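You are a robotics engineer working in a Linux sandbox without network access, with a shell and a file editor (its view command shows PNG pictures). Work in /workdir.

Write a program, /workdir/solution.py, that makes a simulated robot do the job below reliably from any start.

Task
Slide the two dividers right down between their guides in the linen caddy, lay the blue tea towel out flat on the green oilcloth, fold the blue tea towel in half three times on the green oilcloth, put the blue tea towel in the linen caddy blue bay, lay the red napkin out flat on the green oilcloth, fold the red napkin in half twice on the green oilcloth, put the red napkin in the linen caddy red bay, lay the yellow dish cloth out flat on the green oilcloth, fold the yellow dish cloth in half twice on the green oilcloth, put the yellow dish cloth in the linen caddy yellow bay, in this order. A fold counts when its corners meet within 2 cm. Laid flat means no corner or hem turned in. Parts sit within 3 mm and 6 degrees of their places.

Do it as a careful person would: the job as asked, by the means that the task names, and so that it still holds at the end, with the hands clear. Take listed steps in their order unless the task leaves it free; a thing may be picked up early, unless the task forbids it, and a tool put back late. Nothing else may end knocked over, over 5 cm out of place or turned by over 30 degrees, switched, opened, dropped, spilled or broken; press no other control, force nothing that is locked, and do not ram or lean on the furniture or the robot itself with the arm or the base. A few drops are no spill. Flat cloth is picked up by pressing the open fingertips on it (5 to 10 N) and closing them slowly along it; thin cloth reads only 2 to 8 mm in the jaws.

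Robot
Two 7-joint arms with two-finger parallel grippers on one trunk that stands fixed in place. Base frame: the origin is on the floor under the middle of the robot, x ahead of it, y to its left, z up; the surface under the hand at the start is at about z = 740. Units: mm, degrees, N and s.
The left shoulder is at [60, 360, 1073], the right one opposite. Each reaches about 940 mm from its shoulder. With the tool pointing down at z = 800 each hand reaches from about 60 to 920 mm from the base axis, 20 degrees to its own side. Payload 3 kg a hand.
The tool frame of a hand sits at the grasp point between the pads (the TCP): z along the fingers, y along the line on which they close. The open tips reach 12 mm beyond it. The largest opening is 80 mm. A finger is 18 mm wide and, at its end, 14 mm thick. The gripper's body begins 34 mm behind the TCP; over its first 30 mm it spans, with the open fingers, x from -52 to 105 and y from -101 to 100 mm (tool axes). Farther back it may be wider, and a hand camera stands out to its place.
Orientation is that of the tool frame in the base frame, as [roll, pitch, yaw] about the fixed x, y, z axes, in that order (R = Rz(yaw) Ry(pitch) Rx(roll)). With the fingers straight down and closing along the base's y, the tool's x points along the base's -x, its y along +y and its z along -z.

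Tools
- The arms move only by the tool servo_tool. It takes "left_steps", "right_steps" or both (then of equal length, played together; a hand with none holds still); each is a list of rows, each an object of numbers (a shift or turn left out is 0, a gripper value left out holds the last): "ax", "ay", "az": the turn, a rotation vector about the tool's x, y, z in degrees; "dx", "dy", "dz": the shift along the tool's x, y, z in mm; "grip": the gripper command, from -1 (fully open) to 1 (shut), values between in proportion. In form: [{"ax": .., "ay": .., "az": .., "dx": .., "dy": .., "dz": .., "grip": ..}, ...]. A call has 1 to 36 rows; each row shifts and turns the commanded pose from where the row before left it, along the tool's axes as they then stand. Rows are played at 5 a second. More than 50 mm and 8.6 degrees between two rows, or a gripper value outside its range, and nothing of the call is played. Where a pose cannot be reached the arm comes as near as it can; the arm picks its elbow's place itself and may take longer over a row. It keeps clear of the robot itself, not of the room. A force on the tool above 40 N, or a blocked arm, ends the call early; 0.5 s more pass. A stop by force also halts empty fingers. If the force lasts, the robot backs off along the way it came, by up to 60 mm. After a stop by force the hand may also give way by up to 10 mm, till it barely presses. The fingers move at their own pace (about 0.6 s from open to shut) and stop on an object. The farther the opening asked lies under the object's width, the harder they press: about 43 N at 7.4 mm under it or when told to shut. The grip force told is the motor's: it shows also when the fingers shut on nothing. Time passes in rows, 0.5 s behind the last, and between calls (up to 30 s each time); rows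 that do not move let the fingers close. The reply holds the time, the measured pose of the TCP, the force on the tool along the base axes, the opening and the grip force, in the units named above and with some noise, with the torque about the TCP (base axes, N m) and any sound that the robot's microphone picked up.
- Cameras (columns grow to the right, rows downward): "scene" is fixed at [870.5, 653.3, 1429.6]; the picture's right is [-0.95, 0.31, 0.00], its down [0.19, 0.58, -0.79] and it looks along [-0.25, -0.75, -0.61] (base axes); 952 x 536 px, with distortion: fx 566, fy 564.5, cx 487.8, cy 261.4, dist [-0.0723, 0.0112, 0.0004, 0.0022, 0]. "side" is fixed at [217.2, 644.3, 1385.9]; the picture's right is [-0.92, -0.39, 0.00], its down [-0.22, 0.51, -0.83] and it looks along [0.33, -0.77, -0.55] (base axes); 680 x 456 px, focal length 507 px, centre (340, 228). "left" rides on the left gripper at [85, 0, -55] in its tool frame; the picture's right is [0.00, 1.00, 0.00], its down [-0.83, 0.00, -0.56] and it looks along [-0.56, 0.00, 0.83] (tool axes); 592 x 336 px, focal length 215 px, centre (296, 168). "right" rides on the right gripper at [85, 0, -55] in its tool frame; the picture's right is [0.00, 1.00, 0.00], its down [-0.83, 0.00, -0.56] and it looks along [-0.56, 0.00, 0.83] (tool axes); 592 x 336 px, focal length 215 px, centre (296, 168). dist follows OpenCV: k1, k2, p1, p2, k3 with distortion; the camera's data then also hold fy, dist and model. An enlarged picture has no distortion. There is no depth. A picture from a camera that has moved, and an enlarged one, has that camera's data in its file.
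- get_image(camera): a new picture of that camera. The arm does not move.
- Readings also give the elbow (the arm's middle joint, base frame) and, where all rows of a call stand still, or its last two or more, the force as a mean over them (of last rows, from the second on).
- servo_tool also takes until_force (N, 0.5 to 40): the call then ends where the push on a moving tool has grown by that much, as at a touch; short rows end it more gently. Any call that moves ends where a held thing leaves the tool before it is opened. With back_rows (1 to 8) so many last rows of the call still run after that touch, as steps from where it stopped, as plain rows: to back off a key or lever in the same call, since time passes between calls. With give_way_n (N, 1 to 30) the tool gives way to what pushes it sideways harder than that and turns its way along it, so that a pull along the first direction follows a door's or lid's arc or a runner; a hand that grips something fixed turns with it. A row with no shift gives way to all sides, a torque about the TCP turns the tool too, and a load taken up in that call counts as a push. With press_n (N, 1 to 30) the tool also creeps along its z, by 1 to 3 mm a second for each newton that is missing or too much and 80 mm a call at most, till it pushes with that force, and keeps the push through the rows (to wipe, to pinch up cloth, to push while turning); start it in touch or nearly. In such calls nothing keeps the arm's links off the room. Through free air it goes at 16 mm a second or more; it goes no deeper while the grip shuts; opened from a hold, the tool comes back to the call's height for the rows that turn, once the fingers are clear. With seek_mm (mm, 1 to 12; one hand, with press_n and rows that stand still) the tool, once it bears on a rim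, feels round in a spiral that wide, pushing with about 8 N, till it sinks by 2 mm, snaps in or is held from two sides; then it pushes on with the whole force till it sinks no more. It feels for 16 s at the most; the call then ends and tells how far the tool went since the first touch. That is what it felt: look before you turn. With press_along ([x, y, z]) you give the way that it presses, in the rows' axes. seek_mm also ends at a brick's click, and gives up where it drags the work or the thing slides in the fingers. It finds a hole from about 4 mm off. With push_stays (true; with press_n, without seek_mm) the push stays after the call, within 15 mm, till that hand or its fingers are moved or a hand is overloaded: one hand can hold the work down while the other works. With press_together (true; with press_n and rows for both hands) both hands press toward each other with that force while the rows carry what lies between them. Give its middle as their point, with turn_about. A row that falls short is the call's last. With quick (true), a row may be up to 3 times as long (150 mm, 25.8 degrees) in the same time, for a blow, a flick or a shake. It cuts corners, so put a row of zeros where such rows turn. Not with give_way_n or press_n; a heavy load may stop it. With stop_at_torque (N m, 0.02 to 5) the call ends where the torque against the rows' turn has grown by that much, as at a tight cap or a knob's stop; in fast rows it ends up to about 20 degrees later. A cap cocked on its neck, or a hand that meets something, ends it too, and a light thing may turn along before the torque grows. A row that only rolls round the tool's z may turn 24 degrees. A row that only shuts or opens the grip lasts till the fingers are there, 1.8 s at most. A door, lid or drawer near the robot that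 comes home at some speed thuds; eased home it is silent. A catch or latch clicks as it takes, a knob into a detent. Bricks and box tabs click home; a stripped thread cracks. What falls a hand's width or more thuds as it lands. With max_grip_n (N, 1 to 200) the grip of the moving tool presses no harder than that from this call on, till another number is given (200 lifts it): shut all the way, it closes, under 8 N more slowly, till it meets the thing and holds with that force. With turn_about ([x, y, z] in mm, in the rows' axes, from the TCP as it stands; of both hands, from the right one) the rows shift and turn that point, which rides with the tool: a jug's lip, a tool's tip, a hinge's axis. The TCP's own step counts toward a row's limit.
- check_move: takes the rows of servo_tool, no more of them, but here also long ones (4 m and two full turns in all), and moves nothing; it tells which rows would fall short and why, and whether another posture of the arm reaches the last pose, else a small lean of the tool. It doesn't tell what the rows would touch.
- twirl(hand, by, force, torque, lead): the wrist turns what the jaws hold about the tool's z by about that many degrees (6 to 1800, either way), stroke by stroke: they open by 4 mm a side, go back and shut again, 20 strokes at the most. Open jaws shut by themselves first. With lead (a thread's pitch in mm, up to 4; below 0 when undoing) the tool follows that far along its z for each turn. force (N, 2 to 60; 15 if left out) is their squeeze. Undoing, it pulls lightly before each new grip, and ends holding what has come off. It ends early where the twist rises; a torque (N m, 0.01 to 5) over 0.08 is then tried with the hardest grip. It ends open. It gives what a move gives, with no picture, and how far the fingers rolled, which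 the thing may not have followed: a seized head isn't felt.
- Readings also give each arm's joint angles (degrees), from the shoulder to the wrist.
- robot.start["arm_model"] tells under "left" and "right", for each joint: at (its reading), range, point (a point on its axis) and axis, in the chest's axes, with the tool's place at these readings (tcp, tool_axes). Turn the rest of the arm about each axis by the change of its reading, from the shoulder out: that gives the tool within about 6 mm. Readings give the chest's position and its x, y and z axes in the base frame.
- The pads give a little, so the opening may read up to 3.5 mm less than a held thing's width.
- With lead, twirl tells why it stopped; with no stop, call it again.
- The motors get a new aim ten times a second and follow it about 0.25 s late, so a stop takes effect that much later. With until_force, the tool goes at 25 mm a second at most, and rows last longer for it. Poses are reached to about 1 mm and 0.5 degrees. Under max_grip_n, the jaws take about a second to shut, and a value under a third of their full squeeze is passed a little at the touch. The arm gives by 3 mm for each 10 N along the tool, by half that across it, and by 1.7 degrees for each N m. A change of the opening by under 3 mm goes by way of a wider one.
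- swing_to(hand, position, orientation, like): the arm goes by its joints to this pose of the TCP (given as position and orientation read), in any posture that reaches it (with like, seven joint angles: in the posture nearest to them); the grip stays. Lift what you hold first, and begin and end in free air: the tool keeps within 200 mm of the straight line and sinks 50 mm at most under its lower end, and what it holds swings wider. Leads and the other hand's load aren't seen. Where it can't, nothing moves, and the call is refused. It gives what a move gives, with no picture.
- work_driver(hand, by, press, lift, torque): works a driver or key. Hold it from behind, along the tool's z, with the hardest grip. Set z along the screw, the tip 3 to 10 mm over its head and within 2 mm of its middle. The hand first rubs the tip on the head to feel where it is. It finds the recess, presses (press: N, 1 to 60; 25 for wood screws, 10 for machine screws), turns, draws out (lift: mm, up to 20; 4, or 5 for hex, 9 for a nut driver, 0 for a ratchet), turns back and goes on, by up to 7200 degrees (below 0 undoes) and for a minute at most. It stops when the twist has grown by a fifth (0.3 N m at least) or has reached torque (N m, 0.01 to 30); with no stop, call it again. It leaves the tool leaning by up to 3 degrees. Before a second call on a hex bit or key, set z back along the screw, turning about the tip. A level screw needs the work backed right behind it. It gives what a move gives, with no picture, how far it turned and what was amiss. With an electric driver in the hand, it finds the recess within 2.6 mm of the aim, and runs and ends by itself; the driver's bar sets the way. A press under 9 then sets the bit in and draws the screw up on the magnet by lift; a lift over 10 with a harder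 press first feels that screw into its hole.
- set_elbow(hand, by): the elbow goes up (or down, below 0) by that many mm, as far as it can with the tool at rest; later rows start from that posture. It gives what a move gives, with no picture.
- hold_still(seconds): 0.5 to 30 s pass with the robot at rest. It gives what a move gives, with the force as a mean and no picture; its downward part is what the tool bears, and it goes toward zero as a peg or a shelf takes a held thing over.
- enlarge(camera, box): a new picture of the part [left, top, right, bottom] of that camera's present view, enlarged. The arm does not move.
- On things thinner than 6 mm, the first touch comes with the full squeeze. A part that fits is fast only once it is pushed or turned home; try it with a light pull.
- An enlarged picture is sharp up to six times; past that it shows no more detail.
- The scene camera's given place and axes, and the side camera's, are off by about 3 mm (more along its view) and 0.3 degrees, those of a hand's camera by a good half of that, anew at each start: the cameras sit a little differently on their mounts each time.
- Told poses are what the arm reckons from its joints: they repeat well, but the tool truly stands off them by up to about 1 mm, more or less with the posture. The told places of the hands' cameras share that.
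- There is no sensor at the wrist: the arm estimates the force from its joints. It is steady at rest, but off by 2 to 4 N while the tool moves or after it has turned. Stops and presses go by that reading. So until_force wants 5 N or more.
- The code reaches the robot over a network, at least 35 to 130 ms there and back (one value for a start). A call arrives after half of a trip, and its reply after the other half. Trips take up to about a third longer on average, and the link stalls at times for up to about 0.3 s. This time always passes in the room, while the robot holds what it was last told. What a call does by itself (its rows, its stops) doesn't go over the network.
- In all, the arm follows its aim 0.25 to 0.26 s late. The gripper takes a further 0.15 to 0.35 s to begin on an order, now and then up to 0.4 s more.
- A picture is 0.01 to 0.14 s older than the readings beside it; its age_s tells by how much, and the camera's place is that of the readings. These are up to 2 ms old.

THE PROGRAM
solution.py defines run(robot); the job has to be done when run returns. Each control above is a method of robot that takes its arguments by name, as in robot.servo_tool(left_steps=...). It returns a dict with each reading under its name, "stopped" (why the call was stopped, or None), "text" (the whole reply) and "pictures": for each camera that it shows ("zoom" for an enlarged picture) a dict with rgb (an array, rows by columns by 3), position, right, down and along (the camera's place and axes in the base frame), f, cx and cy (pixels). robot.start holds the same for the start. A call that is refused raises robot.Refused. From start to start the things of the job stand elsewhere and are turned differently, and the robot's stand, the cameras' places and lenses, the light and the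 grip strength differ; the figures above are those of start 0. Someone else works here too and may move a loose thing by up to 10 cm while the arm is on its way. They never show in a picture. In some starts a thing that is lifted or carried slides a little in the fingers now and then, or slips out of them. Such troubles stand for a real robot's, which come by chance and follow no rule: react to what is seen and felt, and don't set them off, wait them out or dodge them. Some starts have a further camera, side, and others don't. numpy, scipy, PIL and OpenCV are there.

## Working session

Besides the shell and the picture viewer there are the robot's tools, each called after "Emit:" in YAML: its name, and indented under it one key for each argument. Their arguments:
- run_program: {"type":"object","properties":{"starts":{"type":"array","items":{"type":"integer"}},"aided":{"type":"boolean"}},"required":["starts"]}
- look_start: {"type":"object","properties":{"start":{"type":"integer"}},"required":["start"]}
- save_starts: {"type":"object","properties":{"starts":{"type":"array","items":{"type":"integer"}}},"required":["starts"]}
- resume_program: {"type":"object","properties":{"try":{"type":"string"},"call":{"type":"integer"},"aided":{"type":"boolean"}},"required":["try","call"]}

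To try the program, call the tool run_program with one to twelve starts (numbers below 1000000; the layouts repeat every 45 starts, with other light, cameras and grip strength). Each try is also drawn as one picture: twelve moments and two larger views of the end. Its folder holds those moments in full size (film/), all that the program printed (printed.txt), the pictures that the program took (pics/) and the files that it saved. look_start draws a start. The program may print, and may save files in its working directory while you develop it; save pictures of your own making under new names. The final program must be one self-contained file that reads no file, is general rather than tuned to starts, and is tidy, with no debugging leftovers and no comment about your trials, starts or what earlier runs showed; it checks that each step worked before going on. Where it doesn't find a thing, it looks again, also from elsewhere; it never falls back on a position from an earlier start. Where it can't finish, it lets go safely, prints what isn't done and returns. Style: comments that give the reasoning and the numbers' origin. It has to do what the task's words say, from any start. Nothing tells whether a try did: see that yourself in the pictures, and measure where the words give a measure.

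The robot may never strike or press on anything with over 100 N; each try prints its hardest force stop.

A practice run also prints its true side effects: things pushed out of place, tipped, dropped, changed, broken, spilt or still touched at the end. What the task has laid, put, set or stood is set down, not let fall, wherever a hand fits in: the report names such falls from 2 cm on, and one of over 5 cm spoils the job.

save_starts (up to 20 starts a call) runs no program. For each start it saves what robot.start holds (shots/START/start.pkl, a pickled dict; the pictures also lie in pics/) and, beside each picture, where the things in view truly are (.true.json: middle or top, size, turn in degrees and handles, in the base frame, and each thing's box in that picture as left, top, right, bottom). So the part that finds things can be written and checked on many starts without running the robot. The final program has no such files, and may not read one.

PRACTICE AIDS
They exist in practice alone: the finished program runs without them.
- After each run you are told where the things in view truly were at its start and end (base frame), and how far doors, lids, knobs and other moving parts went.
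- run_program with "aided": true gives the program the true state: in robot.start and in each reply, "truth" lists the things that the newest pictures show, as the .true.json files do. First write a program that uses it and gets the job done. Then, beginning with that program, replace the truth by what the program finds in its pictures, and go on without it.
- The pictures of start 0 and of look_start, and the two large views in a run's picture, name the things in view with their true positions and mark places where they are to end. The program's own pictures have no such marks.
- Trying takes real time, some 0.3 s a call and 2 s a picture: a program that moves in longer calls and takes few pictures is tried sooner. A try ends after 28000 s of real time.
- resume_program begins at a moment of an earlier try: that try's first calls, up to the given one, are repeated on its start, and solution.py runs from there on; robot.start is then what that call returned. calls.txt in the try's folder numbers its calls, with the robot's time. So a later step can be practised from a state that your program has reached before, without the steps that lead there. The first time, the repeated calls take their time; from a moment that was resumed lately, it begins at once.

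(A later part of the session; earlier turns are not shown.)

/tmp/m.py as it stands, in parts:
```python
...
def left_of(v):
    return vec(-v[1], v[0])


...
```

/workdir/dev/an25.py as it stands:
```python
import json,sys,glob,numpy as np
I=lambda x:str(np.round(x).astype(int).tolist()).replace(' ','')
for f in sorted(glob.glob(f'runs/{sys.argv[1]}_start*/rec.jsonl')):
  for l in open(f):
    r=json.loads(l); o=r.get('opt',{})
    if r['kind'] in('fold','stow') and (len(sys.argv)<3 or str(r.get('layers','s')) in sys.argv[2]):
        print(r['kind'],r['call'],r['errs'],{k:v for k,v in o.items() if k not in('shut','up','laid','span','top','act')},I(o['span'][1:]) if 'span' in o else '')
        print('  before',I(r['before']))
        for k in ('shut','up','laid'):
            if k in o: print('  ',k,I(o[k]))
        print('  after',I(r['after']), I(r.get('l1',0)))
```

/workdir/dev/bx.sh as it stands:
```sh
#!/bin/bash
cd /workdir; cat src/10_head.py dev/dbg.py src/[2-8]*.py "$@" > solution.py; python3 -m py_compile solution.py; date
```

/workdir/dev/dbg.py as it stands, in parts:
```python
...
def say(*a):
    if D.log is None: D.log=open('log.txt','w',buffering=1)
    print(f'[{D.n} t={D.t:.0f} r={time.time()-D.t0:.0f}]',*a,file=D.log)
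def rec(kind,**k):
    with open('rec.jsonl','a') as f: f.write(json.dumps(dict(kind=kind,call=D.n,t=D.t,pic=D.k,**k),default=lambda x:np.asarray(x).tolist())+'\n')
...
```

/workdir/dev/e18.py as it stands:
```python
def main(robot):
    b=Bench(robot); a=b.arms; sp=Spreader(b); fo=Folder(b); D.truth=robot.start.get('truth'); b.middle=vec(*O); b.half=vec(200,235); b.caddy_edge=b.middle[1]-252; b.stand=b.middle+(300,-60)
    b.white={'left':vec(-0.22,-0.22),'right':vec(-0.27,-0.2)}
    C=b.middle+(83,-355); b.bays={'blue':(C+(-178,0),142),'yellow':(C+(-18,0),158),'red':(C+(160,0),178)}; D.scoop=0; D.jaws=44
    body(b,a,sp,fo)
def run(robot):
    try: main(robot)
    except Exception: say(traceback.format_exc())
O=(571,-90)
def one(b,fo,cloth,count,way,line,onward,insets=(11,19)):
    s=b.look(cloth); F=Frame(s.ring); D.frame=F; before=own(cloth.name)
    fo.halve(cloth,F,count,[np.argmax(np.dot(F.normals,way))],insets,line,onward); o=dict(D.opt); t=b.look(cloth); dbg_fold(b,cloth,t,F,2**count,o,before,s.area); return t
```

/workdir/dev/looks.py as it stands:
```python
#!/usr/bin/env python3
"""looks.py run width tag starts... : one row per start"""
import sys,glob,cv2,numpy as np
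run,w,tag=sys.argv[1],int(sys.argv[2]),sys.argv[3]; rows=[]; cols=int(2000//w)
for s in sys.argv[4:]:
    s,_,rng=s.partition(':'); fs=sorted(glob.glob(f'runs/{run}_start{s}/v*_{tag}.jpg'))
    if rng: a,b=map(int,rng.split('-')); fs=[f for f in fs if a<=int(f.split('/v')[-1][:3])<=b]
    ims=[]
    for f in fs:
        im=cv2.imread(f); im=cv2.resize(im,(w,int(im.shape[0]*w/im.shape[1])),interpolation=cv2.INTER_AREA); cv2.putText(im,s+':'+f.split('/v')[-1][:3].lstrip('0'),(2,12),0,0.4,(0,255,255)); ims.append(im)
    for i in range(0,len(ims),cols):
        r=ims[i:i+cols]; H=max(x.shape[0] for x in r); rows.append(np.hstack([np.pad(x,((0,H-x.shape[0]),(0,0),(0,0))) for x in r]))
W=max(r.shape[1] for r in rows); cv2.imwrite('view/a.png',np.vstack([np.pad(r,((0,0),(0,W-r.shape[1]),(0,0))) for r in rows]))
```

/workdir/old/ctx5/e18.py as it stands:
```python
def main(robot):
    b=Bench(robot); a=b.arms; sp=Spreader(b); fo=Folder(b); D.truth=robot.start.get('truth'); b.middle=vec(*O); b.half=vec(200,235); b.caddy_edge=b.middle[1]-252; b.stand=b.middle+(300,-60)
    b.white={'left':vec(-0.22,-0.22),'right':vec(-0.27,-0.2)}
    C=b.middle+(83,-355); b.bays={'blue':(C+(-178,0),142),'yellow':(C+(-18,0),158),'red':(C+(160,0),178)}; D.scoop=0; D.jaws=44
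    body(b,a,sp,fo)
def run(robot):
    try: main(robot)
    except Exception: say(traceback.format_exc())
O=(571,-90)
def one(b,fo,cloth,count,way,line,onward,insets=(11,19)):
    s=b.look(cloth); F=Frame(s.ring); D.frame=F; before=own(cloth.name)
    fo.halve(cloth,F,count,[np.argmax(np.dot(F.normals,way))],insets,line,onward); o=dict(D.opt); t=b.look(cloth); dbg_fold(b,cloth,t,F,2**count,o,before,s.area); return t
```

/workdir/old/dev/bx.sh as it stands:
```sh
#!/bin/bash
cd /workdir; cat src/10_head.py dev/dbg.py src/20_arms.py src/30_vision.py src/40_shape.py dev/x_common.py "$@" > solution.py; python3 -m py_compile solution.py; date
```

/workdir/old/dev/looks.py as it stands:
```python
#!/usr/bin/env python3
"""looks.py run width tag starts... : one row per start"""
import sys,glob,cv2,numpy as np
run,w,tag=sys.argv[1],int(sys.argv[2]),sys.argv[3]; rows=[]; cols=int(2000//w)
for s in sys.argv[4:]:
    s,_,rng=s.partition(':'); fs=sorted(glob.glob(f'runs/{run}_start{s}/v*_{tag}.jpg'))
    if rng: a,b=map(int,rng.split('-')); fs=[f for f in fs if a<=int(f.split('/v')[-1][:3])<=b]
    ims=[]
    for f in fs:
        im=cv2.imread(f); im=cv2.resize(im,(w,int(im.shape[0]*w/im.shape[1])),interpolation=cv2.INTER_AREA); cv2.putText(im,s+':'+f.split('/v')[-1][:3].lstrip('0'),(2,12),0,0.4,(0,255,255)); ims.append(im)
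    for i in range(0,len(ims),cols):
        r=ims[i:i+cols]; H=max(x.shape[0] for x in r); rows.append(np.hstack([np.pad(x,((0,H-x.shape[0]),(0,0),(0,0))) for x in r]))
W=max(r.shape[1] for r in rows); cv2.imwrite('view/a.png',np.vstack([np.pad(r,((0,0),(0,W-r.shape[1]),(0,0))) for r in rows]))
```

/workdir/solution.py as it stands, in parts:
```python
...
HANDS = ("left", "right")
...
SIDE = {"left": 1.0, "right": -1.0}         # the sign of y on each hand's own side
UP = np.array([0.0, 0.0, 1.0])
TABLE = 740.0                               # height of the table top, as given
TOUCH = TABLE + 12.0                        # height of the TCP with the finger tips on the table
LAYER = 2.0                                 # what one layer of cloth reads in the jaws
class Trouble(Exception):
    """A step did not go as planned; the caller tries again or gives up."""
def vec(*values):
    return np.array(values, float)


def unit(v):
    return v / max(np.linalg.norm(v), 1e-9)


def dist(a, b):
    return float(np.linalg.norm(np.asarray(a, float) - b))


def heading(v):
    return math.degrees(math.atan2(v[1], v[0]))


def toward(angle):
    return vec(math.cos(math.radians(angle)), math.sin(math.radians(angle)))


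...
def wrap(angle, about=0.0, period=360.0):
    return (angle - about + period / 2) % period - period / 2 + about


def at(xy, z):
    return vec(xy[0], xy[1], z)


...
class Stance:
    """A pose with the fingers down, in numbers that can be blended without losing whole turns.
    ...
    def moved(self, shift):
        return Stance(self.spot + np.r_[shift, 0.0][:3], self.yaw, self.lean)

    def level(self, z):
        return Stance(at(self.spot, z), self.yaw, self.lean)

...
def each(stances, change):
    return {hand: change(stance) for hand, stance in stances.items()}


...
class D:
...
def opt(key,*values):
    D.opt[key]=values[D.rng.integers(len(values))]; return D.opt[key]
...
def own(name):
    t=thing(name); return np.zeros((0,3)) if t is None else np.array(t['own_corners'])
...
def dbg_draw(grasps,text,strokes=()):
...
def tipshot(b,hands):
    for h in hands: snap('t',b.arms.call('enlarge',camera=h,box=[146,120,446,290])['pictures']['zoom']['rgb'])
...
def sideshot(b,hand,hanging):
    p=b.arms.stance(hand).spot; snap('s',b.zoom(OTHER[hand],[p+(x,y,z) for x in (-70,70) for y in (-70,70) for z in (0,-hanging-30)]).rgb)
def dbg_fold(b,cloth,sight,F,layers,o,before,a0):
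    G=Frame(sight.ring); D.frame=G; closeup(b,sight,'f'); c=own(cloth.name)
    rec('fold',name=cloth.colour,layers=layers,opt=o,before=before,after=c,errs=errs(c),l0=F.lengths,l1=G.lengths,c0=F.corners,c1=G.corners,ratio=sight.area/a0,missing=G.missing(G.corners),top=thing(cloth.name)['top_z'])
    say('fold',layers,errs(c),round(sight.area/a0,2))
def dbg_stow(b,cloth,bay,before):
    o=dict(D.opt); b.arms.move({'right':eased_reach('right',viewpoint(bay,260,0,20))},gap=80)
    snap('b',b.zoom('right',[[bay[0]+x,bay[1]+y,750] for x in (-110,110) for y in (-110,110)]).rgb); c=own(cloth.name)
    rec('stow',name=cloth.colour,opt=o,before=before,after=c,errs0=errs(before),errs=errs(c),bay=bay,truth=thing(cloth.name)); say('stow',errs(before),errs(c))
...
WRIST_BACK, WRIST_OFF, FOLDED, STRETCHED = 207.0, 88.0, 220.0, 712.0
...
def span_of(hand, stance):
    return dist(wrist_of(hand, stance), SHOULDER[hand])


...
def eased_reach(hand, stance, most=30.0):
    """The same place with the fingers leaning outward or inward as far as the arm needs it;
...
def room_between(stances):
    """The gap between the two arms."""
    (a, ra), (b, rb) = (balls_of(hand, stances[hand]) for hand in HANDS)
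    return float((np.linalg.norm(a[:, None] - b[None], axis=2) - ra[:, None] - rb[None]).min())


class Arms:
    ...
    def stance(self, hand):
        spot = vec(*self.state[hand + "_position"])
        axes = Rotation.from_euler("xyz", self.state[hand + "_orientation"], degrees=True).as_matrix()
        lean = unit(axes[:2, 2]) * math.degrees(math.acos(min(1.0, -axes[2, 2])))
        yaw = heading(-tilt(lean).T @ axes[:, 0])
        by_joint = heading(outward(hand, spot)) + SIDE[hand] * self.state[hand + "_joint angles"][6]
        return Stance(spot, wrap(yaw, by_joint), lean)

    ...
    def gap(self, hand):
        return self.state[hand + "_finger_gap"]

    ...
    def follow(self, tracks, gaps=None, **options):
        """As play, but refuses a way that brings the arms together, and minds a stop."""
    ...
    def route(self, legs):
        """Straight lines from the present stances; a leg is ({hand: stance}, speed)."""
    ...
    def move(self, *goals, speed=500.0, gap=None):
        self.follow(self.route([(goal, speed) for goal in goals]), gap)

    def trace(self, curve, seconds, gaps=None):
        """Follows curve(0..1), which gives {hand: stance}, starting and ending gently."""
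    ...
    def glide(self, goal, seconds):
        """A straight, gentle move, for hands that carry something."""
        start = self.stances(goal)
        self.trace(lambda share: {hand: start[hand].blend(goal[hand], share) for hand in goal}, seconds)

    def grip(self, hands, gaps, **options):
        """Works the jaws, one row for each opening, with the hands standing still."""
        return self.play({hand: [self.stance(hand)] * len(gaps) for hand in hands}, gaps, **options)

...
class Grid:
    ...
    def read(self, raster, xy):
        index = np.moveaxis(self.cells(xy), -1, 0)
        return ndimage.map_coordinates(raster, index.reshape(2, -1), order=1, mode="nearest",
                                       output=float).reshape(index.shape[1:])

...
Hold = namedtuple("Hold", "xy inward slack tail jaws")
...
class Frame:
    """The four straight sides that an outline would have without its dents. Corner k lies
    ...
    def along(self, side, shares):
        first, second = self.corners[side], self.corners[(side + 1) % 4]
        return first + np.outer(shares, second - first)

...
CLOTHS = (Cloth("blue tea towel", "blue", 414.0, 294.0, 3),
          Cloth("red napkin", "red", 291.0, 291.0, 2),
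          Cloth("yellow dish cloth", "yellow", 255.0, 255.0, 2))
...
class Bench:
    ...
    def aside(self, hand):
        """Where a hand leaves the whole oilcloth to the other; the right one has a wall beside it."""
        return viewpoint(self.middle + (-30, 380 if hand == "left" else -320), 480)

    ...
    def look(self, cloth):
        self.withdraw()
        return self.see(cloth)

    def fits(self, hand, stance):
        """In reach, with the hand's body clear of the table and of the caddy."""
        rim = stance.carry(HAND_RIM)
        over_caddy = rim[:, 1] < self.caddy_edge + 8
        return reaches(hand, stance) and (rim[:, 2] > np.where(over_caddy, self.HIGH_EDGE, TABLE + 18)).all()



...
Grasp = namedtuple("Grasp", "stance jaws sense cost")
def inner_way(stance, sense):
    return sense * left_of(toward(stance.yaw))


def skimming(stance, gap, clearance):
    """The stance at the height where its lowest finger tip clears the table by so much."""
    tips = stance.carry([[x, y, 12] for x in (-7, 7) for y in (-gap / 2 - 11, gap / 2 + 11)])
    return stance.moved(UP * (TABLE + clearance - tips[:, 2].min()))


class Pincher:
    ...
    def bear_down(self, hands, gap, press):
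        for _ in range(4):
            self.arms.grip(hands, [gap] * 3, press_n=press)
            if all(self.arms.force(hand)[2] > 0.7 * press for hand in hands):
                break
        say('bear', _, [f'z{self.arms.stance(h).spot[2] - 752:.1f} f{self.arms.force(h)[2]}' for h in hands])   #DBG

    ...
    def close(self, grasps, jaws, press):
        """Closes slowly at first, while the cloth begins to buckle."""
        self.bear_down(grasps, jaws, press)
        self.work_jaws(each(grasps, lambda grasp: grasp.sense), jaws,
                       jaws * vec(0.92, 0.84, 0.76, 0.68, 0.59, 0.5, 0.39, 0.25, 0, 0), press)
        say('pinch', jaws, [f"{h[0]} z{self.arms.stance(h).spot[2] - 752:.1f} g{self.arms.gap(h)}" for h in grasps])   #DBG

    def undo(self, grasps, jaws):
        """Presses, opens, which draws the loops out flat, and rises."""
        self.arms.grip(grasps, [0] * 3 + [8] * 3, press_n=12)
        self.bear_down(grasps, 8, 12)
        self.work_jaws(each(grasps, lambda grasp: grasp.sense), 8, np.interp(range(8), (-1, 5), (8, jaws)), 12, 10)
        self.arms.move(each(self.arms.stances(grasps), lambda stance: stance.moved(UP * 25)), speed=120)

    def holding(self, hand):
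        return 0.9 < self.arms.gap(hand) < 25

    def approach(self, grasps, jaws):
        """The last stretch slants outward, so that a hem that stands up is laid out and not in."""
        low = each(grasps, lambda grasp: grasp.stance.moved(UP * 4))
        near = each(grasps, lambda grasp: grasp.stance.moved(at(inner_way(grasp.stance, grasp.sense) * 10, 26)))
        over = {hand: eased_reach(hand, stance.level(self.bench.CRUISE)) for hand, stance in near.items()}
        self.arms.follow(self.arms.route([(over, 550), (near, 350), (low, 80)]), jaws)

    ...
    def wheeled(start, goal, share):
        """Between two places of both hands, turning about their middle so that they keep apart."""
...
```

View /workdir/start0/pics/000_scene.png

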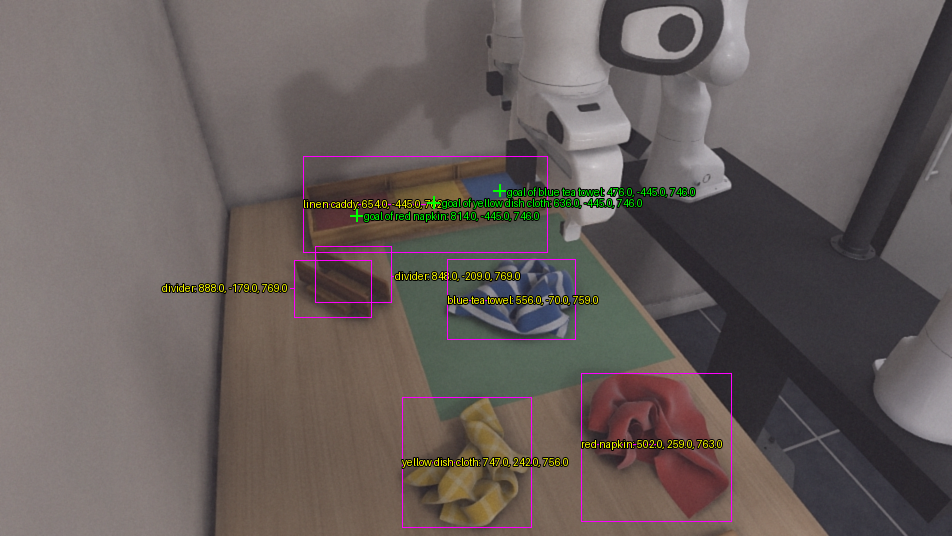

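```bash
cd /workdir; cat > src/65_fold.py <<'E'

# ---------------------------------------------------------------------------------------------
# Folding, and putting away
# ---------------------------------------------------------------------------------------------

# Where a crease is pinched: its middle, the heading from its right end to its left one, the
# distance of the hands (0 for the right hand alone), and how far they lean toward each other.
Span = namedtuple("Span", "centre line width splay")


def facing(span, z, lean=(0.0, 0.0)):
    way = toward(span.line)
    return {hand: Stance(at(span.centre + SIDE[hand] * way * span.width / 2, z), span.line - 180 * (hand == "left"),
                         lean - SIDE[hand] * way * span.splay) for hand in (HANDS if span.width else ["right"])}


class Folder(Pincher):
    """A fold is made by pinching its crease and lifting till the halves hang side by side: so
    they come out even by themselves. Set down from above, a curled corner of the lower half would
    be tucked under; drawn over the table's edge, it arrives level and is stroked open."""

    def crease(self, ends, alone, jaws, thickness):
        """The best way to pinch the line between two points, or None."""
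        found = []
        for (left, right), splay in itertools.product((ends, ends[::-1]), [0] if alone else (0, 7, 14)):
            span = Span((left + right) / 2, wrap(heading(left - right), 90), 0.0 if alone else dist(left, right), splay)
            stances = each(facing(span, TOUCH), lambda stance: skimming(stance, jaws, thickness))
            room = 45 if alone else room_between(stances)
            if room > 12 and all(self.bench.fits(hand, stance) for hand, stance in stances.items()):
                found.append((min(room, 45) - 0.2 * splay - 0.05 * abs(span.line - 80), span, stances))
        return max(found, key=lambda way: way[0], default=None)

    def take_up(self, stances, jaws, layers):
        grasps = each(stances, lambda stance: Grasp(stance, jaws, 0, 0))
        dbg_draw(grasps, 'M')                                                               #DBG
        if len(stances) == 2:
            middle = (stances["left"].xy + stances["right"].xy) / 2
            wide = each(stances, lambda stance: stance.moved(unit(stance.xy - middle) * 40).level(self.bench.CRUISE + 60))
            start = self.arms.stances()
            self.arms.trace(lambda share: self.wheeled(start, wide, share), 2.0, jaws)
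        else:
            self.arms.move({"left": self.bench.aside("left")}, speed=550)
        self.approach(grasps, jaws)
        if opt('ease', *EASE[layers]):
            self.bear_down(grasps, jaws, 12)
            self.arms.grip(grasps, np.linspace(jaws, 12 + 4 * layers, 8)[1:], press_n=12)
            self.arms.move(each(self.arms.stances(grasps), lambda stance: stance.moved(UP * 5)), speed=30)
            self.arms.grip(grasps, [0, 0])
        else:
            self.close(grasps, jaws, 12)
        D.opt['gaps'] = [self.arms.gap(h) for h in stances]; D.opt['shut'] = own(D.last[1].name)   #DBG
        if not all(map(self.holding, stances)):
            self.undo(grasps, jaws)
            return False
        return True

    def halve(self, cloth, frame, count, sides, insets, alone, turn):
        """One fold. Its crease comes to lie on the packet's far side, turned left by `turn`."""
        layers, middle = 2 ** count, self.bench.middle
        jaws = opt('jaws', *JAWS[layers])
        choices = [self.crease([frame.along(k, [0.5])[0] - frame.normals[k] * inset
                                for k, inset in zip((side, (side + 2) % 4), insets)], alone, jaws, layers * LAYER) for side in sides]
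        if not any(choices):
            raise Trouble("the crease is out of reach")
        _, span, stances = max(filter(None, choices), key=lambda way: way[0])
        if not self.take_up(stances, jaws, layers):
            return False
        half = (cloth.length, cloth.width, cloth.length / 2)[count] / 2
        hanging = half - jaws / 2
        last_fold = count == cloth.folds - 1
        top, low = TOUCH + hanging + 22, TOUCH + 2 * layers * LAYER + (4 if last_fold else 14)
        self.arms.glide(facing(span, top), 0.8 + hanging / 200)
        D.opt.update(up=own(cloth.name), upgap=[self.arms.gap(h) for h in stances], top=top, span=span, alone=alone); tipshot(self.bench, stances)   #DBG
        # Close to the robot the fingers have to lean back, the more so toward the right shoulder.
        edge = self.bench.table_edge
        brink = Span(vec(edge - 30, np.clip(0, middle[1] - 30, middle[1] + 180 - span.width / 2 - 40 * alone)), 90.0, span.width, span.splay)
        lean = next((lean for lean in range(15, 40, 5) if span_of("right", facing(brink, top, (-lean, 0))["right"]) > FOLDED + 30), 40)

        def aloft(share):
            return facing(Span(span.centre + (brink.centre - span.centre) * share, span.line + (90 - span.line) * share,
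                               span.width, span.splay), top, (-lean * share, 0))

        self.arms.trace(aloft, 1.5 + abs(90 - span.line) / 60)
        D.opt['brink'] = own(cloth.name)                                                    #DBG
        skim = low + 18
        end = vec(middle[0] - 25 + half / 2 - jaws / 2, brink.centre[1])
        legs = [(facing(brink, top - 55, (-lean, 0)), 180),
                (facing(brink._replace(centre=brink.centre + (45, 0)), max(skim + 10, top - 120), (-lean, 0)), 200),
                (facing(brink._replace(centre=brink.centre + (20 + hanging, 0)), skim, (-18, 0)), 160),
                (facing(brink._replace(centre=end), low, (0 if last_fold else -18, 0)), 120)]
        self.arms.follow(self.arms.route(legs))
        D.opt['laid'] = own(cloth.name)                                                     #DBG
        if last_fold:
            self.bear_down(stances, 0, 6)
        self.arms.grip(stances, [36 if last_fold else 70])
        self.arms.move(each(self.arms.stances(stances), lambda stance: stance.moved(UP * 60)), speed=150)
        return True

    def fold(self, cloth, sight, first=0):
        """Makes all folds, and returns the sight of the bundle."""
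        for count in range(first, cloth.folds):
            area = sight.area
            for _ in range(3):
                frame = Frame(sight.ring)
                D.frame = frame; before = own(cloth.name)                                   #DBG
                if count:
                    sides, insets = [0], (11, 19)
                else:
                    sides, insets = [k for k in range(2) if frame.lengths[k] > 0.85 * cloth.length], (17, 17)
                alone = ALONE(cloth, count)
                done = self.halve(cloth, frame, count, sides, (0, 0) if alone else insets, alone, 0)
                o = dict(D.opt)                                                             #DBG
                sight = self.bench.look(cloth)
                if sight is None:
                    raise Trouble(f"the {cloth.name} was lost from sight")
                dbg_fold(self.bench, cloth, sight, frame, 2 ** count, o, before, area)      #DBG
                if done:
                    break
            if not 0.4 < sight.area / area < 0.64:
                dbg_draw({}, 'bad')                                                         #DBG
                raise Trouble(f"a fold of the {cloth.name} came out uneven")
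        return sight

    def stow(self, cloth, sight):
        """Takes the bundle by its last crease, which holds all layers, and trails it into its bay."""
        hand, (bay, room) = "right", self.bench.bays[cloth.colour]
        frame, thickness = Frame(sight.ring), 2 ** cloth.folds * LAYER
        length = cloth.length / 2 ** (cloth.folds - 1)
        side, bite = 0, opt('bite', *BITES)
        way, jaws = 1, bite + 10
        hold = Hold(frame.along(side, [0.5])[0], -frame.normals[side], 0, -10, jaws)
        grasp = min(self.grasps(hand, hold, sight, thickness), key=lambda grasp: abs(grasp.stance.yaw - 90))
        scoop = inner_way(grasp.stance, grasp.sense) * math.degrees(math.atan(0.4 * thickness / (jaws + 14)))
        grasp = grasp._replace(stance=Stance(grasp.stance.spot, grasp.stance.yaw, grasp.stance.lean + scoop))
        D.frame = frame; dbg_draw({hand: grasp}, 'stow'); before = own(cloth.name)          #DBG
        self.arms.move({"left": self.bench.aside("left")}, speed=550)
        self.approach({hand: grasp}, jaws)
        self.close({hand: grasp}, jaws, 10)
        D.opt['gaps'] = [self.arms.gap(hand)]; D.opt['shut'] = own(cloth.name); tipshot(self.bench, [hand])   #DBG
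        if not self.holding(hand):
            raise Trouble("the pinch missed")
        hanging = length - bite
        high = self.bench.HIGH_EDGE + 12 + hanging + 20
        self.arms.glide({hand: self.arms.stance(hand).level(high)}, 1.4)
        sideshot(self.bench, hand, hanging); D.opt['up'] = own(cloth.name); D.opt['upgap'] = self.arms.gap(hand); D.opt['hand'] = self.arms.stance(hand).spot   #DBG
        last = bay[0] + way * (hanging - length / 2 + 8)
        first = bay[0] - way * (room / 2 + 25)

        def placed(x, z):
            return {hand: eased_reach(hand, Stance(vec(x, bay[1], z), 90))}

        self.arms.glide(placed(first, high), 2.2)
        top, low = TABLE + 30 + 12 + hanging, TOUCH + 6 + thickness + 10
        self.arms.glide(placed(first, top), 0.6)
        self.arms.trace(lambda share: placed(first + (last - first) * share, np.interp(share, (0, 0.35, 1), (top, top - 12, low))), 2.0)
        D.opt['laid'] = own(cloth.name)                                                     #DBG
        self.arms.grip([hand], [40])
        self.arms.move({hand: eased_reach(hand, self.arms.stance(hand).level(self.bench.CRUISE + 20))}, speed=200)
        dbg_stow(self.bench, cloth, bay, before)                                            #DBG

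EASE = {1: (0,), 2: (0, 1), 4: (0,)}; BITES = (36, 48); JAWS = {1: (46,), 2: (58,), 4: (76,)}
ALONE = lambda cloth, count: count == cloth.folds - 1
E
python3 - <<'E'
import re
p='/workdir/dev/e18.py'; s=open(p).read()
s=s.replace("b.stand=b.middle+(300,-60)","b.stand=b.middle+(300,-60); b.table_edge=b.middle[0]-215")
s=s[:s.index('def one')]+'''def one(b,fo,cloth,count,way,alone=False,turn=0,insets=(11,19)):
    s=b.look(cloth); F=Frame(s.ring); D.frame=F; before=own(cloth.name)
    fo.halve(cloth,F,count,[np.argmax(np.dot(F.normals,way))],(0,0) if alone else insets,alone,turn); o=dict(D.opt); t=b.look(cloth); dbg_fold(b,cloth,t,F,2**count,o,before,s.area); return t
'''
open(p,'w').write(s)
p='/workdir/dev/an25.py'; s=open(p).read().replace("'shut','up','laid','span'","'shut','up','laid','brink','span'").replace("('shut','up','laid'):","('shut','up','brink','laid'):"); open(p,'w').write(s)
E
cat > /tmp/x.py <<'E'
EASE[2]=(1,)
def body(b,a,sp,fo):
    s=one(b,fo,CLOTHS[0],1,toward(75))
    s=fo.fold(CLOTHS[0],s,2)
E
dev/bx.sh dev/e18.py /tmp/x.py; grep -n "def say\|^def run" solution.py | head
```

```text
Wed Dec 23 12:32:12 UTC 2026
111:def say(*a):
1403:def run(robot):
```

Emit:
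resume_program:
  try: "026_start3"
  call: 59
  aided: true

```text
start 3: the program ran to its end; ended at 147 s after 39 calls; force stops 0; side effects: none; picture: runs/028_start3/film.png
truly, at the start (base frame, mm): divider middle [853.0, -146.0, 769.0], turned 83.0 degrees; divider middle [902.0, -152.0, 769.0], turned 83.0 degrees; blue tea towel middle [644.0, -101.0, 758.0], its own corners [[604.0, -214.0, 742.0], [602.0, -99.0, 741.0], [692.0, -20.0, 741.0], [787.0, -167.0, 742.0]], 27% lying open; green oilcloth top [571.0, -90.0, 740.0], turned 90.0 degrees; linen caddy blue bay top [476.0, -445.0, 746.0], turned 90.0 degrees; red napkin middle [509.0, 199.0, 759.0], its own corners [[517.0, 115.0, 741.0], [598.0, 196.0, 768.0], [541.0, 328.0, 752.0], [432.0, 155.0, 741.0]], 28% lying open; linen caddy red bay top [814.0, -445.0, 746.0], turned 90.0 degrees; yellow dish cloth middle [739.0, 265.0, 754.0], its own corners [[854.0, 272.0, 753.0], [804.0, 287.0, 741.0], [624.0, 312.0, 741.0], [703.0, 159.0, 742.0]], 37% lying open; linen caddy yellow bay top [636.0, -445.0, 746.0], turned 90.0 degrees; linen caddy middle [654.0, -445.0, 762.0], turned -90.0 degrees; green baguette pizza middle [566.0, 461.0, 761.0], turned 88.0 degrees; serving board middle [566.0, 495.0, 746.0], turned 90.0 degrees; red baguette pizza middle [566.0, 529.0, 761.0], turned 93.0 degrees; divider stand middle [877.0, -149.0, 750.0], turned 83.0 degrees
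truly, at the end (base frame, mm): divider middle [852.0, -146.0, 769.0], turned 83.0 degrees; divider middle [902.0, -152.0, 769.0], turned 83.0 degrees; blue tea towel middle [538.0, 0.0, 751.0], its own corners [[480.0, -53.0, 742.0], [500.0, -67.0, 746.0], [503.0, -73.0, 743.0], [504.0, -70.0, 741.0]], 13% lying open; green oilcloth top [571.0, -90.0, 740.0], turned 90.0 degrees; linen caddy blue bay top [476.0, -445.0, 746.0], turned 90.0 degrees; red napkin middle [510.0, 199.0, 758.0], its own corners [[533.0, 105.0, 741.0], [598.0, 196.0, 768.0], [541.0, 328.0, 752.0], [432.0, 155.0, 741.0]], 28% lying open; linen caddy red bay top [814.0, -445.0, 746.0], turned 90.0 degrees; yellow dish cloth middle [739.0, 265.0, 754.0], its own corners [[854.0, 272.0, 753.0], [804.0, 287.0, 741.0], [624.0, 312.0, 741.0], [703.0, 159.0, 742.0]], 37% lying open; linen caddy yellow bay top [636.0, -445.0, 746.0], turned 90.0 degrees; linen caddy middle [654.0, -445.0, 762.0], turned -90.0 degrees
```

```bash
cd /workdir; grep -v "bear\|elbow" runs/028_start3/log.txt | cut -c1-220; python3 dev/an25.py 028; python3 dev/looks.py 028 500 '[fts]' 3
```

```text
[3 t=85 r=4] look 1 0.50 own [[655,-248,757],[662,-243,751],[386,-164,741],[376,-172,743]] open 0.51 top 757.0
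[19 t=114 r=67] look 4 0.26 own [[484,-113,741],[469,-102,741],[465,-102,742],[462,-108,744]] open 0.27 top 761.0
[21 t=114 r=67] fold 2 [4, 7, 9, 19, 22, 23] 0.52
[25 t=124 r=88] pinch 76 ['r z3.5 g7.0']
[37 t=147 r=157] look 8 0.13 own [[480,-53,742],[500,-67,746],[503,-73,743],[504,-70,741]] open 0.13 top 784.0
[39 t=147 r=158] fold 4 [3, 5, 7, 24, 29, 30] 0.49
fold 21 [4, 7, 9, 19, 22, 23] {'jaws': 58, 'ease': 1, 'gaps': [4.3, 7.0], 'upgap': [3.5, 7.0], 'alone': False} [75,176,7]
  before [[655,-248,757],[662,-243,751],[386,-164,741],[376,-172,743]]
   shut [[629,-241,756],[632,-236,748],[401,-170,741],[394,-174,743]]
   up [[552,-222,771],[539,-208,758],[532,-204,746],[526,-203,748]]
   brink [[346,-110,769],[325,-100,757],[320,-97,748],[314,-98,750]]
   laid [[484,-113,741],[469,-103,741],[465,-102,742],[462,-108,744]]
  after [[484,-113,741],[469,-102,741],[465,-102,742],[462,-108,744]] [207,152,211,154]
fold 39 [3, 5, 7, 24, 29, 30] {'jaws': 76, 'ease': 0, 'gaps': [7.0], 'upgap': [6.6], 'alone': True} [0,0,0]
  before [[484,-113,741],[469,-102,741],[465,-102,742],[462,-108,744]]
   shut [[487,-90,741],[472,-80,741],[468,-80,742],[469,-85,746]]
   up [[485,-35,741],[472,-17,745],[465,-19,748],[462,-24,751]]
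   brink [[332,-41,730],[335,-57,748],[344,-62,750],[353,-64,756]]
   laid [[481,-52,741],[500,-66,747],[503,-72,743],[505,-70,741]]
  after [[480,-53,742],[500,-67,746],[503,-73,743],[504,-70,741]] [148,104,145,115]
```

View /workdir/view/a.png

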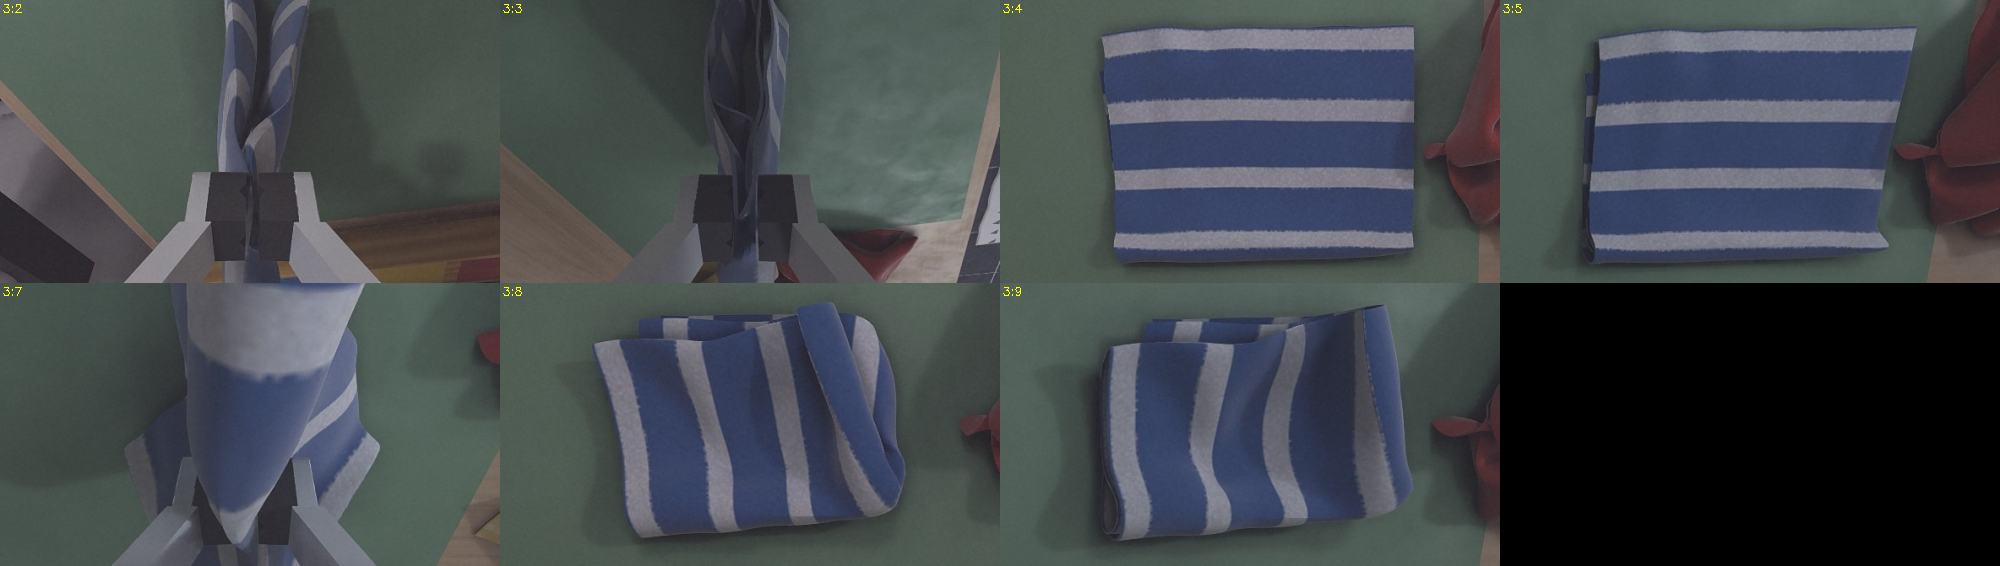

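```bash
cd /workdir; python3 - <<'E'
import json,glob,numpy as np
np.set_printoptions(precision=1,suppress=True,linewidth=200)
for f in sorted(glob.glob('runs/02[5-8]_start*/rec.jsonl')):
  for l in open(f):
    r=json.loads(l)
    if r['kind']=='fold' and 'span' in r['opt']:
        o=r['opt']; c,line,w,sp=o['span']; u=np.array([np.sin(np.radians(line)),-np.cos(np.radians(line))])
        g=lambda k:(np.array(k)[:,:2]-c)@u
        print(f[5:15],r['layers'],round(line),round(w),sp,o.get('ease'),o['gaps'],'frame',g(r['c0']),'before',g(r['before']),np.array(r['before'])[:,2],'shut',g(o['shut']),'up z',o['top']-np.array(o['up'])[:,2],r['errs'])
E
grep -h "bear" runs/028_start3/log.txt; sed -n 60,75p runs/028_start3/calls.txt | cut -c1-200; grep -h "bear\|pinch" runs/02[567]_start3/log.txt | tail -20
```

```text
026_start3 1 182 253 14 1 [2.3, 2.3] frame [-208.3  206.8  201.7 -200.3] before [-209.3  197.9  198.6 -204.3] [756. 743. 741. 744.] shut [-189.   181.9  183.6 -190.5] up z [210. 204. 204. 205.] [9, 13, 282, 287, 289, 295]
026_start3 2 75 177 7 1 [3.9, 3.9] frame [ 148.2  147.2 -147.2 -148.8] before [ 142.   147.4 -139.6 -147.2] [757. 751. 741. 743.] shut [ 115.3  126.3 -124.5 -128.3] up z [122. 133. 145. 141.] [6, 7, 13, 29, 34, 40]
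026_start3 4 58 121 14 1 [8.6, 10.9] frame [ 101.3  103.3 -104.1 -102.2] before [ 98.9  94.6 100.1 101.6] [741. 741. 741. 741.] shut [86.1 70.4 73.3 72.1] up z [100.5  93.5  88.5  85.5] [7, 23, 26, 40, 63, 66]
027_start3 2 75 176 7 0 [4.7, 9.8] frame [ 148.4  147.1 -147.1 -148.8] before [ 141.9  147.3 -139.7 -147.3] [757. 751. 741. 743.] shut [ 116.9  119.7 -121.5 -126. ] up z [125. 136. 150. 147.] [7, 14, 18, 40, 54, 57]
028_start3 2 75 176 7 1 [4.3, 7.0] frame [ 148.3  146.9 -146.9 -148.7] before [ 141.9  147.4 -139.7 -147.3] [757. 751. 741. 743.] shut [ 115.   116.6 -123.7 -129.4] up z [121. 134. 146. 144.] [4, 7, 9, 19, 22, 23]
028_start3 4 0 0 0 0 [7.0] frame [ 103.3 -103.3 -105.4  105.4] before [108.7  97.9  97.9 103.9] [741. 741. 742. 744.] shut [85.7 75.8 75.9 80.9] up z [98.5 94.5 91.5 88.5] [3, 5, 7, 24, 29, 30]
[6 t=91 r=11] bear 0 ['z3.1 f12.2', 'z3.3 f14.1']
[24 t=119 r=73] bear 0 ['z3.5 f8.9']
[32 t=136 r=131] bear 2 ['z13.0 f6.0']
60 84.8 s swing_to
61 84.9 s enlarge
62 85.1 s enlarge
63 88.6 s servo_tool
64 90.0 s servo_tool
65 91.1 s servo_tool
66 93.8 s servo_tool
67 95.1 s servo_tool
68 100.9 s servo_tool
69 102.9 s servo_tool
70 102.9 s enlarge
71 103.0 s enlarge
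72 105.4 s servo_tool
73 108.6 s servo_tool
74 110.4 s servo_tool
75 111.4 s servo_tool
[81 t=167 r=381] bear 2 ['z2.7 f7.9', 'z4.8 f8.2']
[89 t=178 r=396] bear 1 ['z2.1 f9.9', 'z4.0 f11.5']
[90 t=181 r=404] pinch 44 ['l z2.2 g2.7', 'r z3.8 g3.1']
[99 t=195 r=441] bear 2 ['z2.3 f6.4', 'z4.0 f9.2']
[113 t=207 r=464] bear 1 ['z2.0 f10.1', 'z2.9 f10.9']
[114 t=214 r=479] pinch 44 ['l z2.1 g3.1', 'r z3.0 g2.7']
[131 t=234 r=519] bear 0 ['z2.0 f9.5']
[132 t=236 r=526] pinch 58 ['r z2.1 g9.8']
[150 t=255 r=577] bear 1 ['z3.4 f9.9']
[151 t=259 r=592] pinch 76 ['r z3.2 g5.1']
[169 t=277 r=653] bear 1 ['z6.6 f8.7']
[170 t=279 r=664] pinch 56 ['r z6.4 g3.5']
[178 t=292 r=706] bear 2 ['z20.2 f8.1']
[15 t=62 r=14] bear 0 ['z3.9 f12.3', 'z3.1 f12.3']
[34 t=91 r=60] bear 0 ['z3.3 f11.3', 'z3.5 f11.7']
[54 t=128 r=133] bear 1 ['z4.6 f8.4', 'z4.7 f12.7']
[75 t=163 r=228] bear 3 ['z4.1 f8.5']
[76 t=165 r=236] pinch 58 ['r z5.0 g7.8']
[7 t=92 r=54] bear 1 ['z3.1 f11.2', 'z3.3 f11.6']
[8 t=101 r=78] pinch 58 ['l z3.0 g4.7', 'r z3.4 g9.8']
```

```bash
cd /workdir; cat > /tmp/x.py <<'E'
def trial(b,a,fo,cloth,way,off,jaws,press,mode,splay=7):
    s=b.look(cloth); F=Frame(s.ring); side=np.argmax(np.dot(F.normals,way)); u=-left_of(F.normals[side])
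    l,r=[F.along(k,[0.5])[0]-F.normals[k]*i+u*off for k,i in zip((side,(side+2)%4),(11,19))]
    span=Span((l+r)/2,heading(l-r),dist(l,r),splay); st=each(facing(span,TOUCH),lambda x:skimming(x,jaws,4)); g=each(st,lambda x:Grasp(x,jaws,0,0))
    fo.approach(g,jaws); c0=own(cloth.name); fo.bear_down(g,jaws,press); out=[]
    mom=[round(float(a.state[h+'_moment']@toward(span.line).tolist().__add__([0]) if 0 else np.dot(a.state[h+'_moment'][:2],toward(span.line))),2) for h in HANDS]
    def note(): d=(own(cloth.name)-c0)[:,:2]@u; out.append(f"{a.gap('right'):.0f}:"+','.join(f'{x:.0f}' for x in d))
    note()
    if mode=='steps':
        for part in np.split(jaws*vec(0.92,0.84,0.76,0.68,0.59,0.5,0.39,0.25,0,0),5): a.grip(HANDS,part,press_n=press); note()
    if mode=='slow':
        for q in (0.84,0.68,0.5,0.25,0): a.grip(HANDS,[jaws*q]*2,press_n=press,max_grip_n=7.5 if q else 200); note()
    say('TRIAL',off,jaws,press,mode,splay,'mom',mom,' '.join(out),[a.gap(h) for h in HANDS],f't={D.t}')
    fo.undo(g,jaws)
def body(b,a,sp,fo):
    c=CLOTHS[0]; w=toward(75)
    trial(b,a,fo,c,w,70,58,12,'steps',0)
    trial(b,a,fo,c,w,-70,58,22,'steps',7)
    trial(b,a,fo,c,w,0,58,6,'steps',7)
    trial(b,a,fo,c,w,0,58,12,'steps',7)
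    trial(b,a,fo,c,w,70,58,12,'slow',7)
E
dev/bx.sh dev/e18.py /tmp/x.py
```

```text
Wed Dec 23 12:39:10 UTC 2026
```

Emit:
resume_program:
  try: "026_start3"
  call: 59
  aided: true

```text
start 3: the program ran to its end; ended at 231 s after 76 calls; force stops 6, the hardest at 40 N; side effects: none; picture: runs/029_start3/film.png
truly, at the start (base frame, mm): divider middle [853.0, -146.0, 769.0], turned 83.0 degrees; divider middle [902.0, -152.0, 769.0], turned 83.0 degrees; blue tea towel middle [644.0, -101.0, 758.0], its own corners [[604.0, -214.0, 742.0], [602.0, -99.0, 741.0], [692.0, -20.0, 741.0], [787.0, -167.0, 742.0]], 27% lying open; green oilcloth top [571.0, -90.0, 740.0], turned 90.0 degrees; linen caddy blue bay top [476.0, -445.0, 746.0], turned 90.0 degrees; red napkin middle [509.0, 199.0, 759.0], its own corners [[517.0, 115.0, 741.0], [598.0, 196.0, 768.0], [541.0, 328.0, 752.0], [432.0, 155.0, 741.0]], 28% lying open; linen caddy red bay top [814.0, -445.0, 746.0], turned 90.0 degrees; yellow dish cloth middle [739.0, 265.0, 754.0], its own corners [[854.0, 272.0, 753.0], [804.0, 287.0, 741.0], [624.0, 312.0, 741.0], [703.0, 159.0, 742.0]], 37% lying open; linen caddy yellow bay top [636.0, -445.0, 746.0], turned 90.0 degrees; linen caddy middle [654.0, -445.0, 762.0], turned -90.0 degrees; green baguette pizza middle [566.0, 461.0, 761.0], turned 88.0 degrees; serving board middle [566.0, 495.0, 746.0], turned 90.0 degrees; red baguette pizza middle [566.0, 529.0, 761.0], turned 93.0 degrees; divider stand middle [877.0, -149.0, 750.0], turned 83.0 degrees
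truly, at the end (base frame, mm): divider middle [852.0, -146.0, 769.0], turned 83.0 degrees; divider middle [902.0, -152.0, 769.0], turned 83.0 degrees; blue tea towel middle [570.0, -114.0, 744.0], its own corners [[642.0, -240.0, 752.0], [672.0, -239.0, 751.0], [423.0, -177.0, 741.0], [421.0, -179.0, 743.0]], 46% lying open; green oilcloth top [571.0, -90.0, 740.0], turned 90.0 degrees; linen caddy blue bay top [476.0, -445.0, 746.0], turned 90.0 degrees; red napkin middle [510.0, 199.0, 758.0], its own corners [[533.0, 105.0, 741.0], [598.0, 196.0, 768.0], [541.0, 328.0, 752.0], [432.0, 155.0, 741.0]], 28% lying open; linen caddy red bay top [814.0, -445.0, 746.0], turned 90.0 degrees; yellow dish cloth middle [739.0, 265.0, 754.0], its own corners [[854.0, 272.0, 753.0], [804.0, 287.0, 741.0], [624.0, 312.0, 741.0], [703.0, 159.0, 742.0]], 37% lying open; linen caddy yellow bay top [636.0, -445.0, 746.0], turned 90.0 degrees; linen caddy middle [654.0, -445.0, 762.0], turned -90.0 degrees; divider stand middle [877.0, -149.0, 750.0], turned 83.0 degrees
```

```bash
cd /workdir; grep -v "bear\|elbow" runs/029_start3/log.txt | cut -c1-260
```

```text
[3 t=85 r=5] look 1 0.50 own [[655,-248,757],[662,-243,751],[386,-164,741],[376,-172,743]] open 0.51 top 757.0
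[11 t=105 r=50] TRIAL 70 58 12 steps 0 mom [0.14, 0.12] 58:-1,0,0,0 49:-5,-4,4,5 39:-10,-9,8,11 29:-15,-14,14,17 14:-21,-15,22,24 9:-24,-15,23,25 [3.1, 9.4] t=104.6
[18 t=119 r=80] look 1 0.50 own [[657,-249,755],[668,-245,750],[394,-165,741],[387,-175,742]] open 0.5 top 755.0
[21 t=124 r=87] STOP servo_tool row 1 (right hand): the force on the tool passed its limit at 40 N  [507, -5, 755] [18, 38, 18, 120, -13, 21, -60] [466, -174, 756] [9, 26, 13, 147, 1, 4, -56]
[22 t=125 r=91] STOP servo_tool row 2 (right hand): the force on the tool passed its limit at 40 N  [509, -6, 755] [18, 39, 18, 120, -13, 21, -60] [468, -172, 756] [10, 26, 12, 146, 1, 4, -56]
[23 t=127 r=96] STOP servo_tool row 2 (right hand): the force on the tool passed its limit at 40 N  [511, -8, 756] [19, 39, 18, 119, -14, 22, -59] [470, -171, 755] [11, 26, 12, 146, 1, 4, -55]
[24 t=129 r=102] STOP servo_tool row 2 (right hand): the force on the tool passed its limit at 40 N  [512, -10, 755] [19, 39, 18, 119, -14, 22, -59] [472, -170, 756] [12, 26, 11, 146, 1, 5, -54]
[25 t=130 r=106] STOP servo_tool row 2 (right hand): the force on the tool passed its limit at 40 N  [513, -11, 756] [20, 39, 17, 118, -14, 22, -58] [475, -168, 756] [12, 26, 10, 145, 1, 5, -54]
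[25 t=130 r=106] TRIAL -70 58 22 steps 7 mom [0.12, 0.3] 58:0,0,1,2 52:0,0,5,5 39:-2,-2,13,14 27:-6,-6,20,21 17:-11,-11,27,28 9:-11,-11,26,29 [2.0, 9.4] t=130.2
[27 t=134 r=115] STOP servo_tool row 3 (right hand): the force on the tool passed its limit at 40 N  [514, -11, 755] [20, 39, 17, 118, -14, 22, -58] [475, -168, 756] [12, 26, 10, 145, 0, 5, -54]
[33 t=144 r=134] look 1 0.48 own [[648,-245,754],[659,-242,750],[400,-165,741],[394,-173,742]] open 0.49 top 759.0
[41 t=164 r=176] TRIAL 0 58 6 steps 7 mom [0.11, 0.34] 58:0,0,0,0 48:2,2,3,2 38:3,3,8,7 29:3,2,13,12 14:-5,-1,18,19 10:-5,-2,19,20 [3.1, 9.8] t=164.2
[50 t=178 r=206] look 1 0.48 own [[643,-242,755],[660,-238,751],[401,-170,741],[397,-173,743]] open 0.48 top 761.0
[57 t=191 r=229] TRIAL 0 58 12 steps 7 mom [0.05, -0.07] 58:0,0,0,0 48:1,0,2,2 39:2,1,6,7 28:4,3,13,12 14:4,1,19,19 6:-5,1,19,21 [2.7, 5.5] t=191.4
[64 t=201 r=247] look 1 0.47 own [[637,-242,755],[663,-237,751],[403,-169,741],[400,-172,743]] open 0.48 top 767.0
[72 t=224 r=300] TRIAL 70 58 12 slow 7 mom [0.0, 0.24] 58:2,1,0,0 48:-3,-4,3,4 39:-7,-7,13,13 29:-12,-11,13,14 15:-20,-16,19,20 5:-28,-18,21,21 [4.3, 5.1] t=224.2
```

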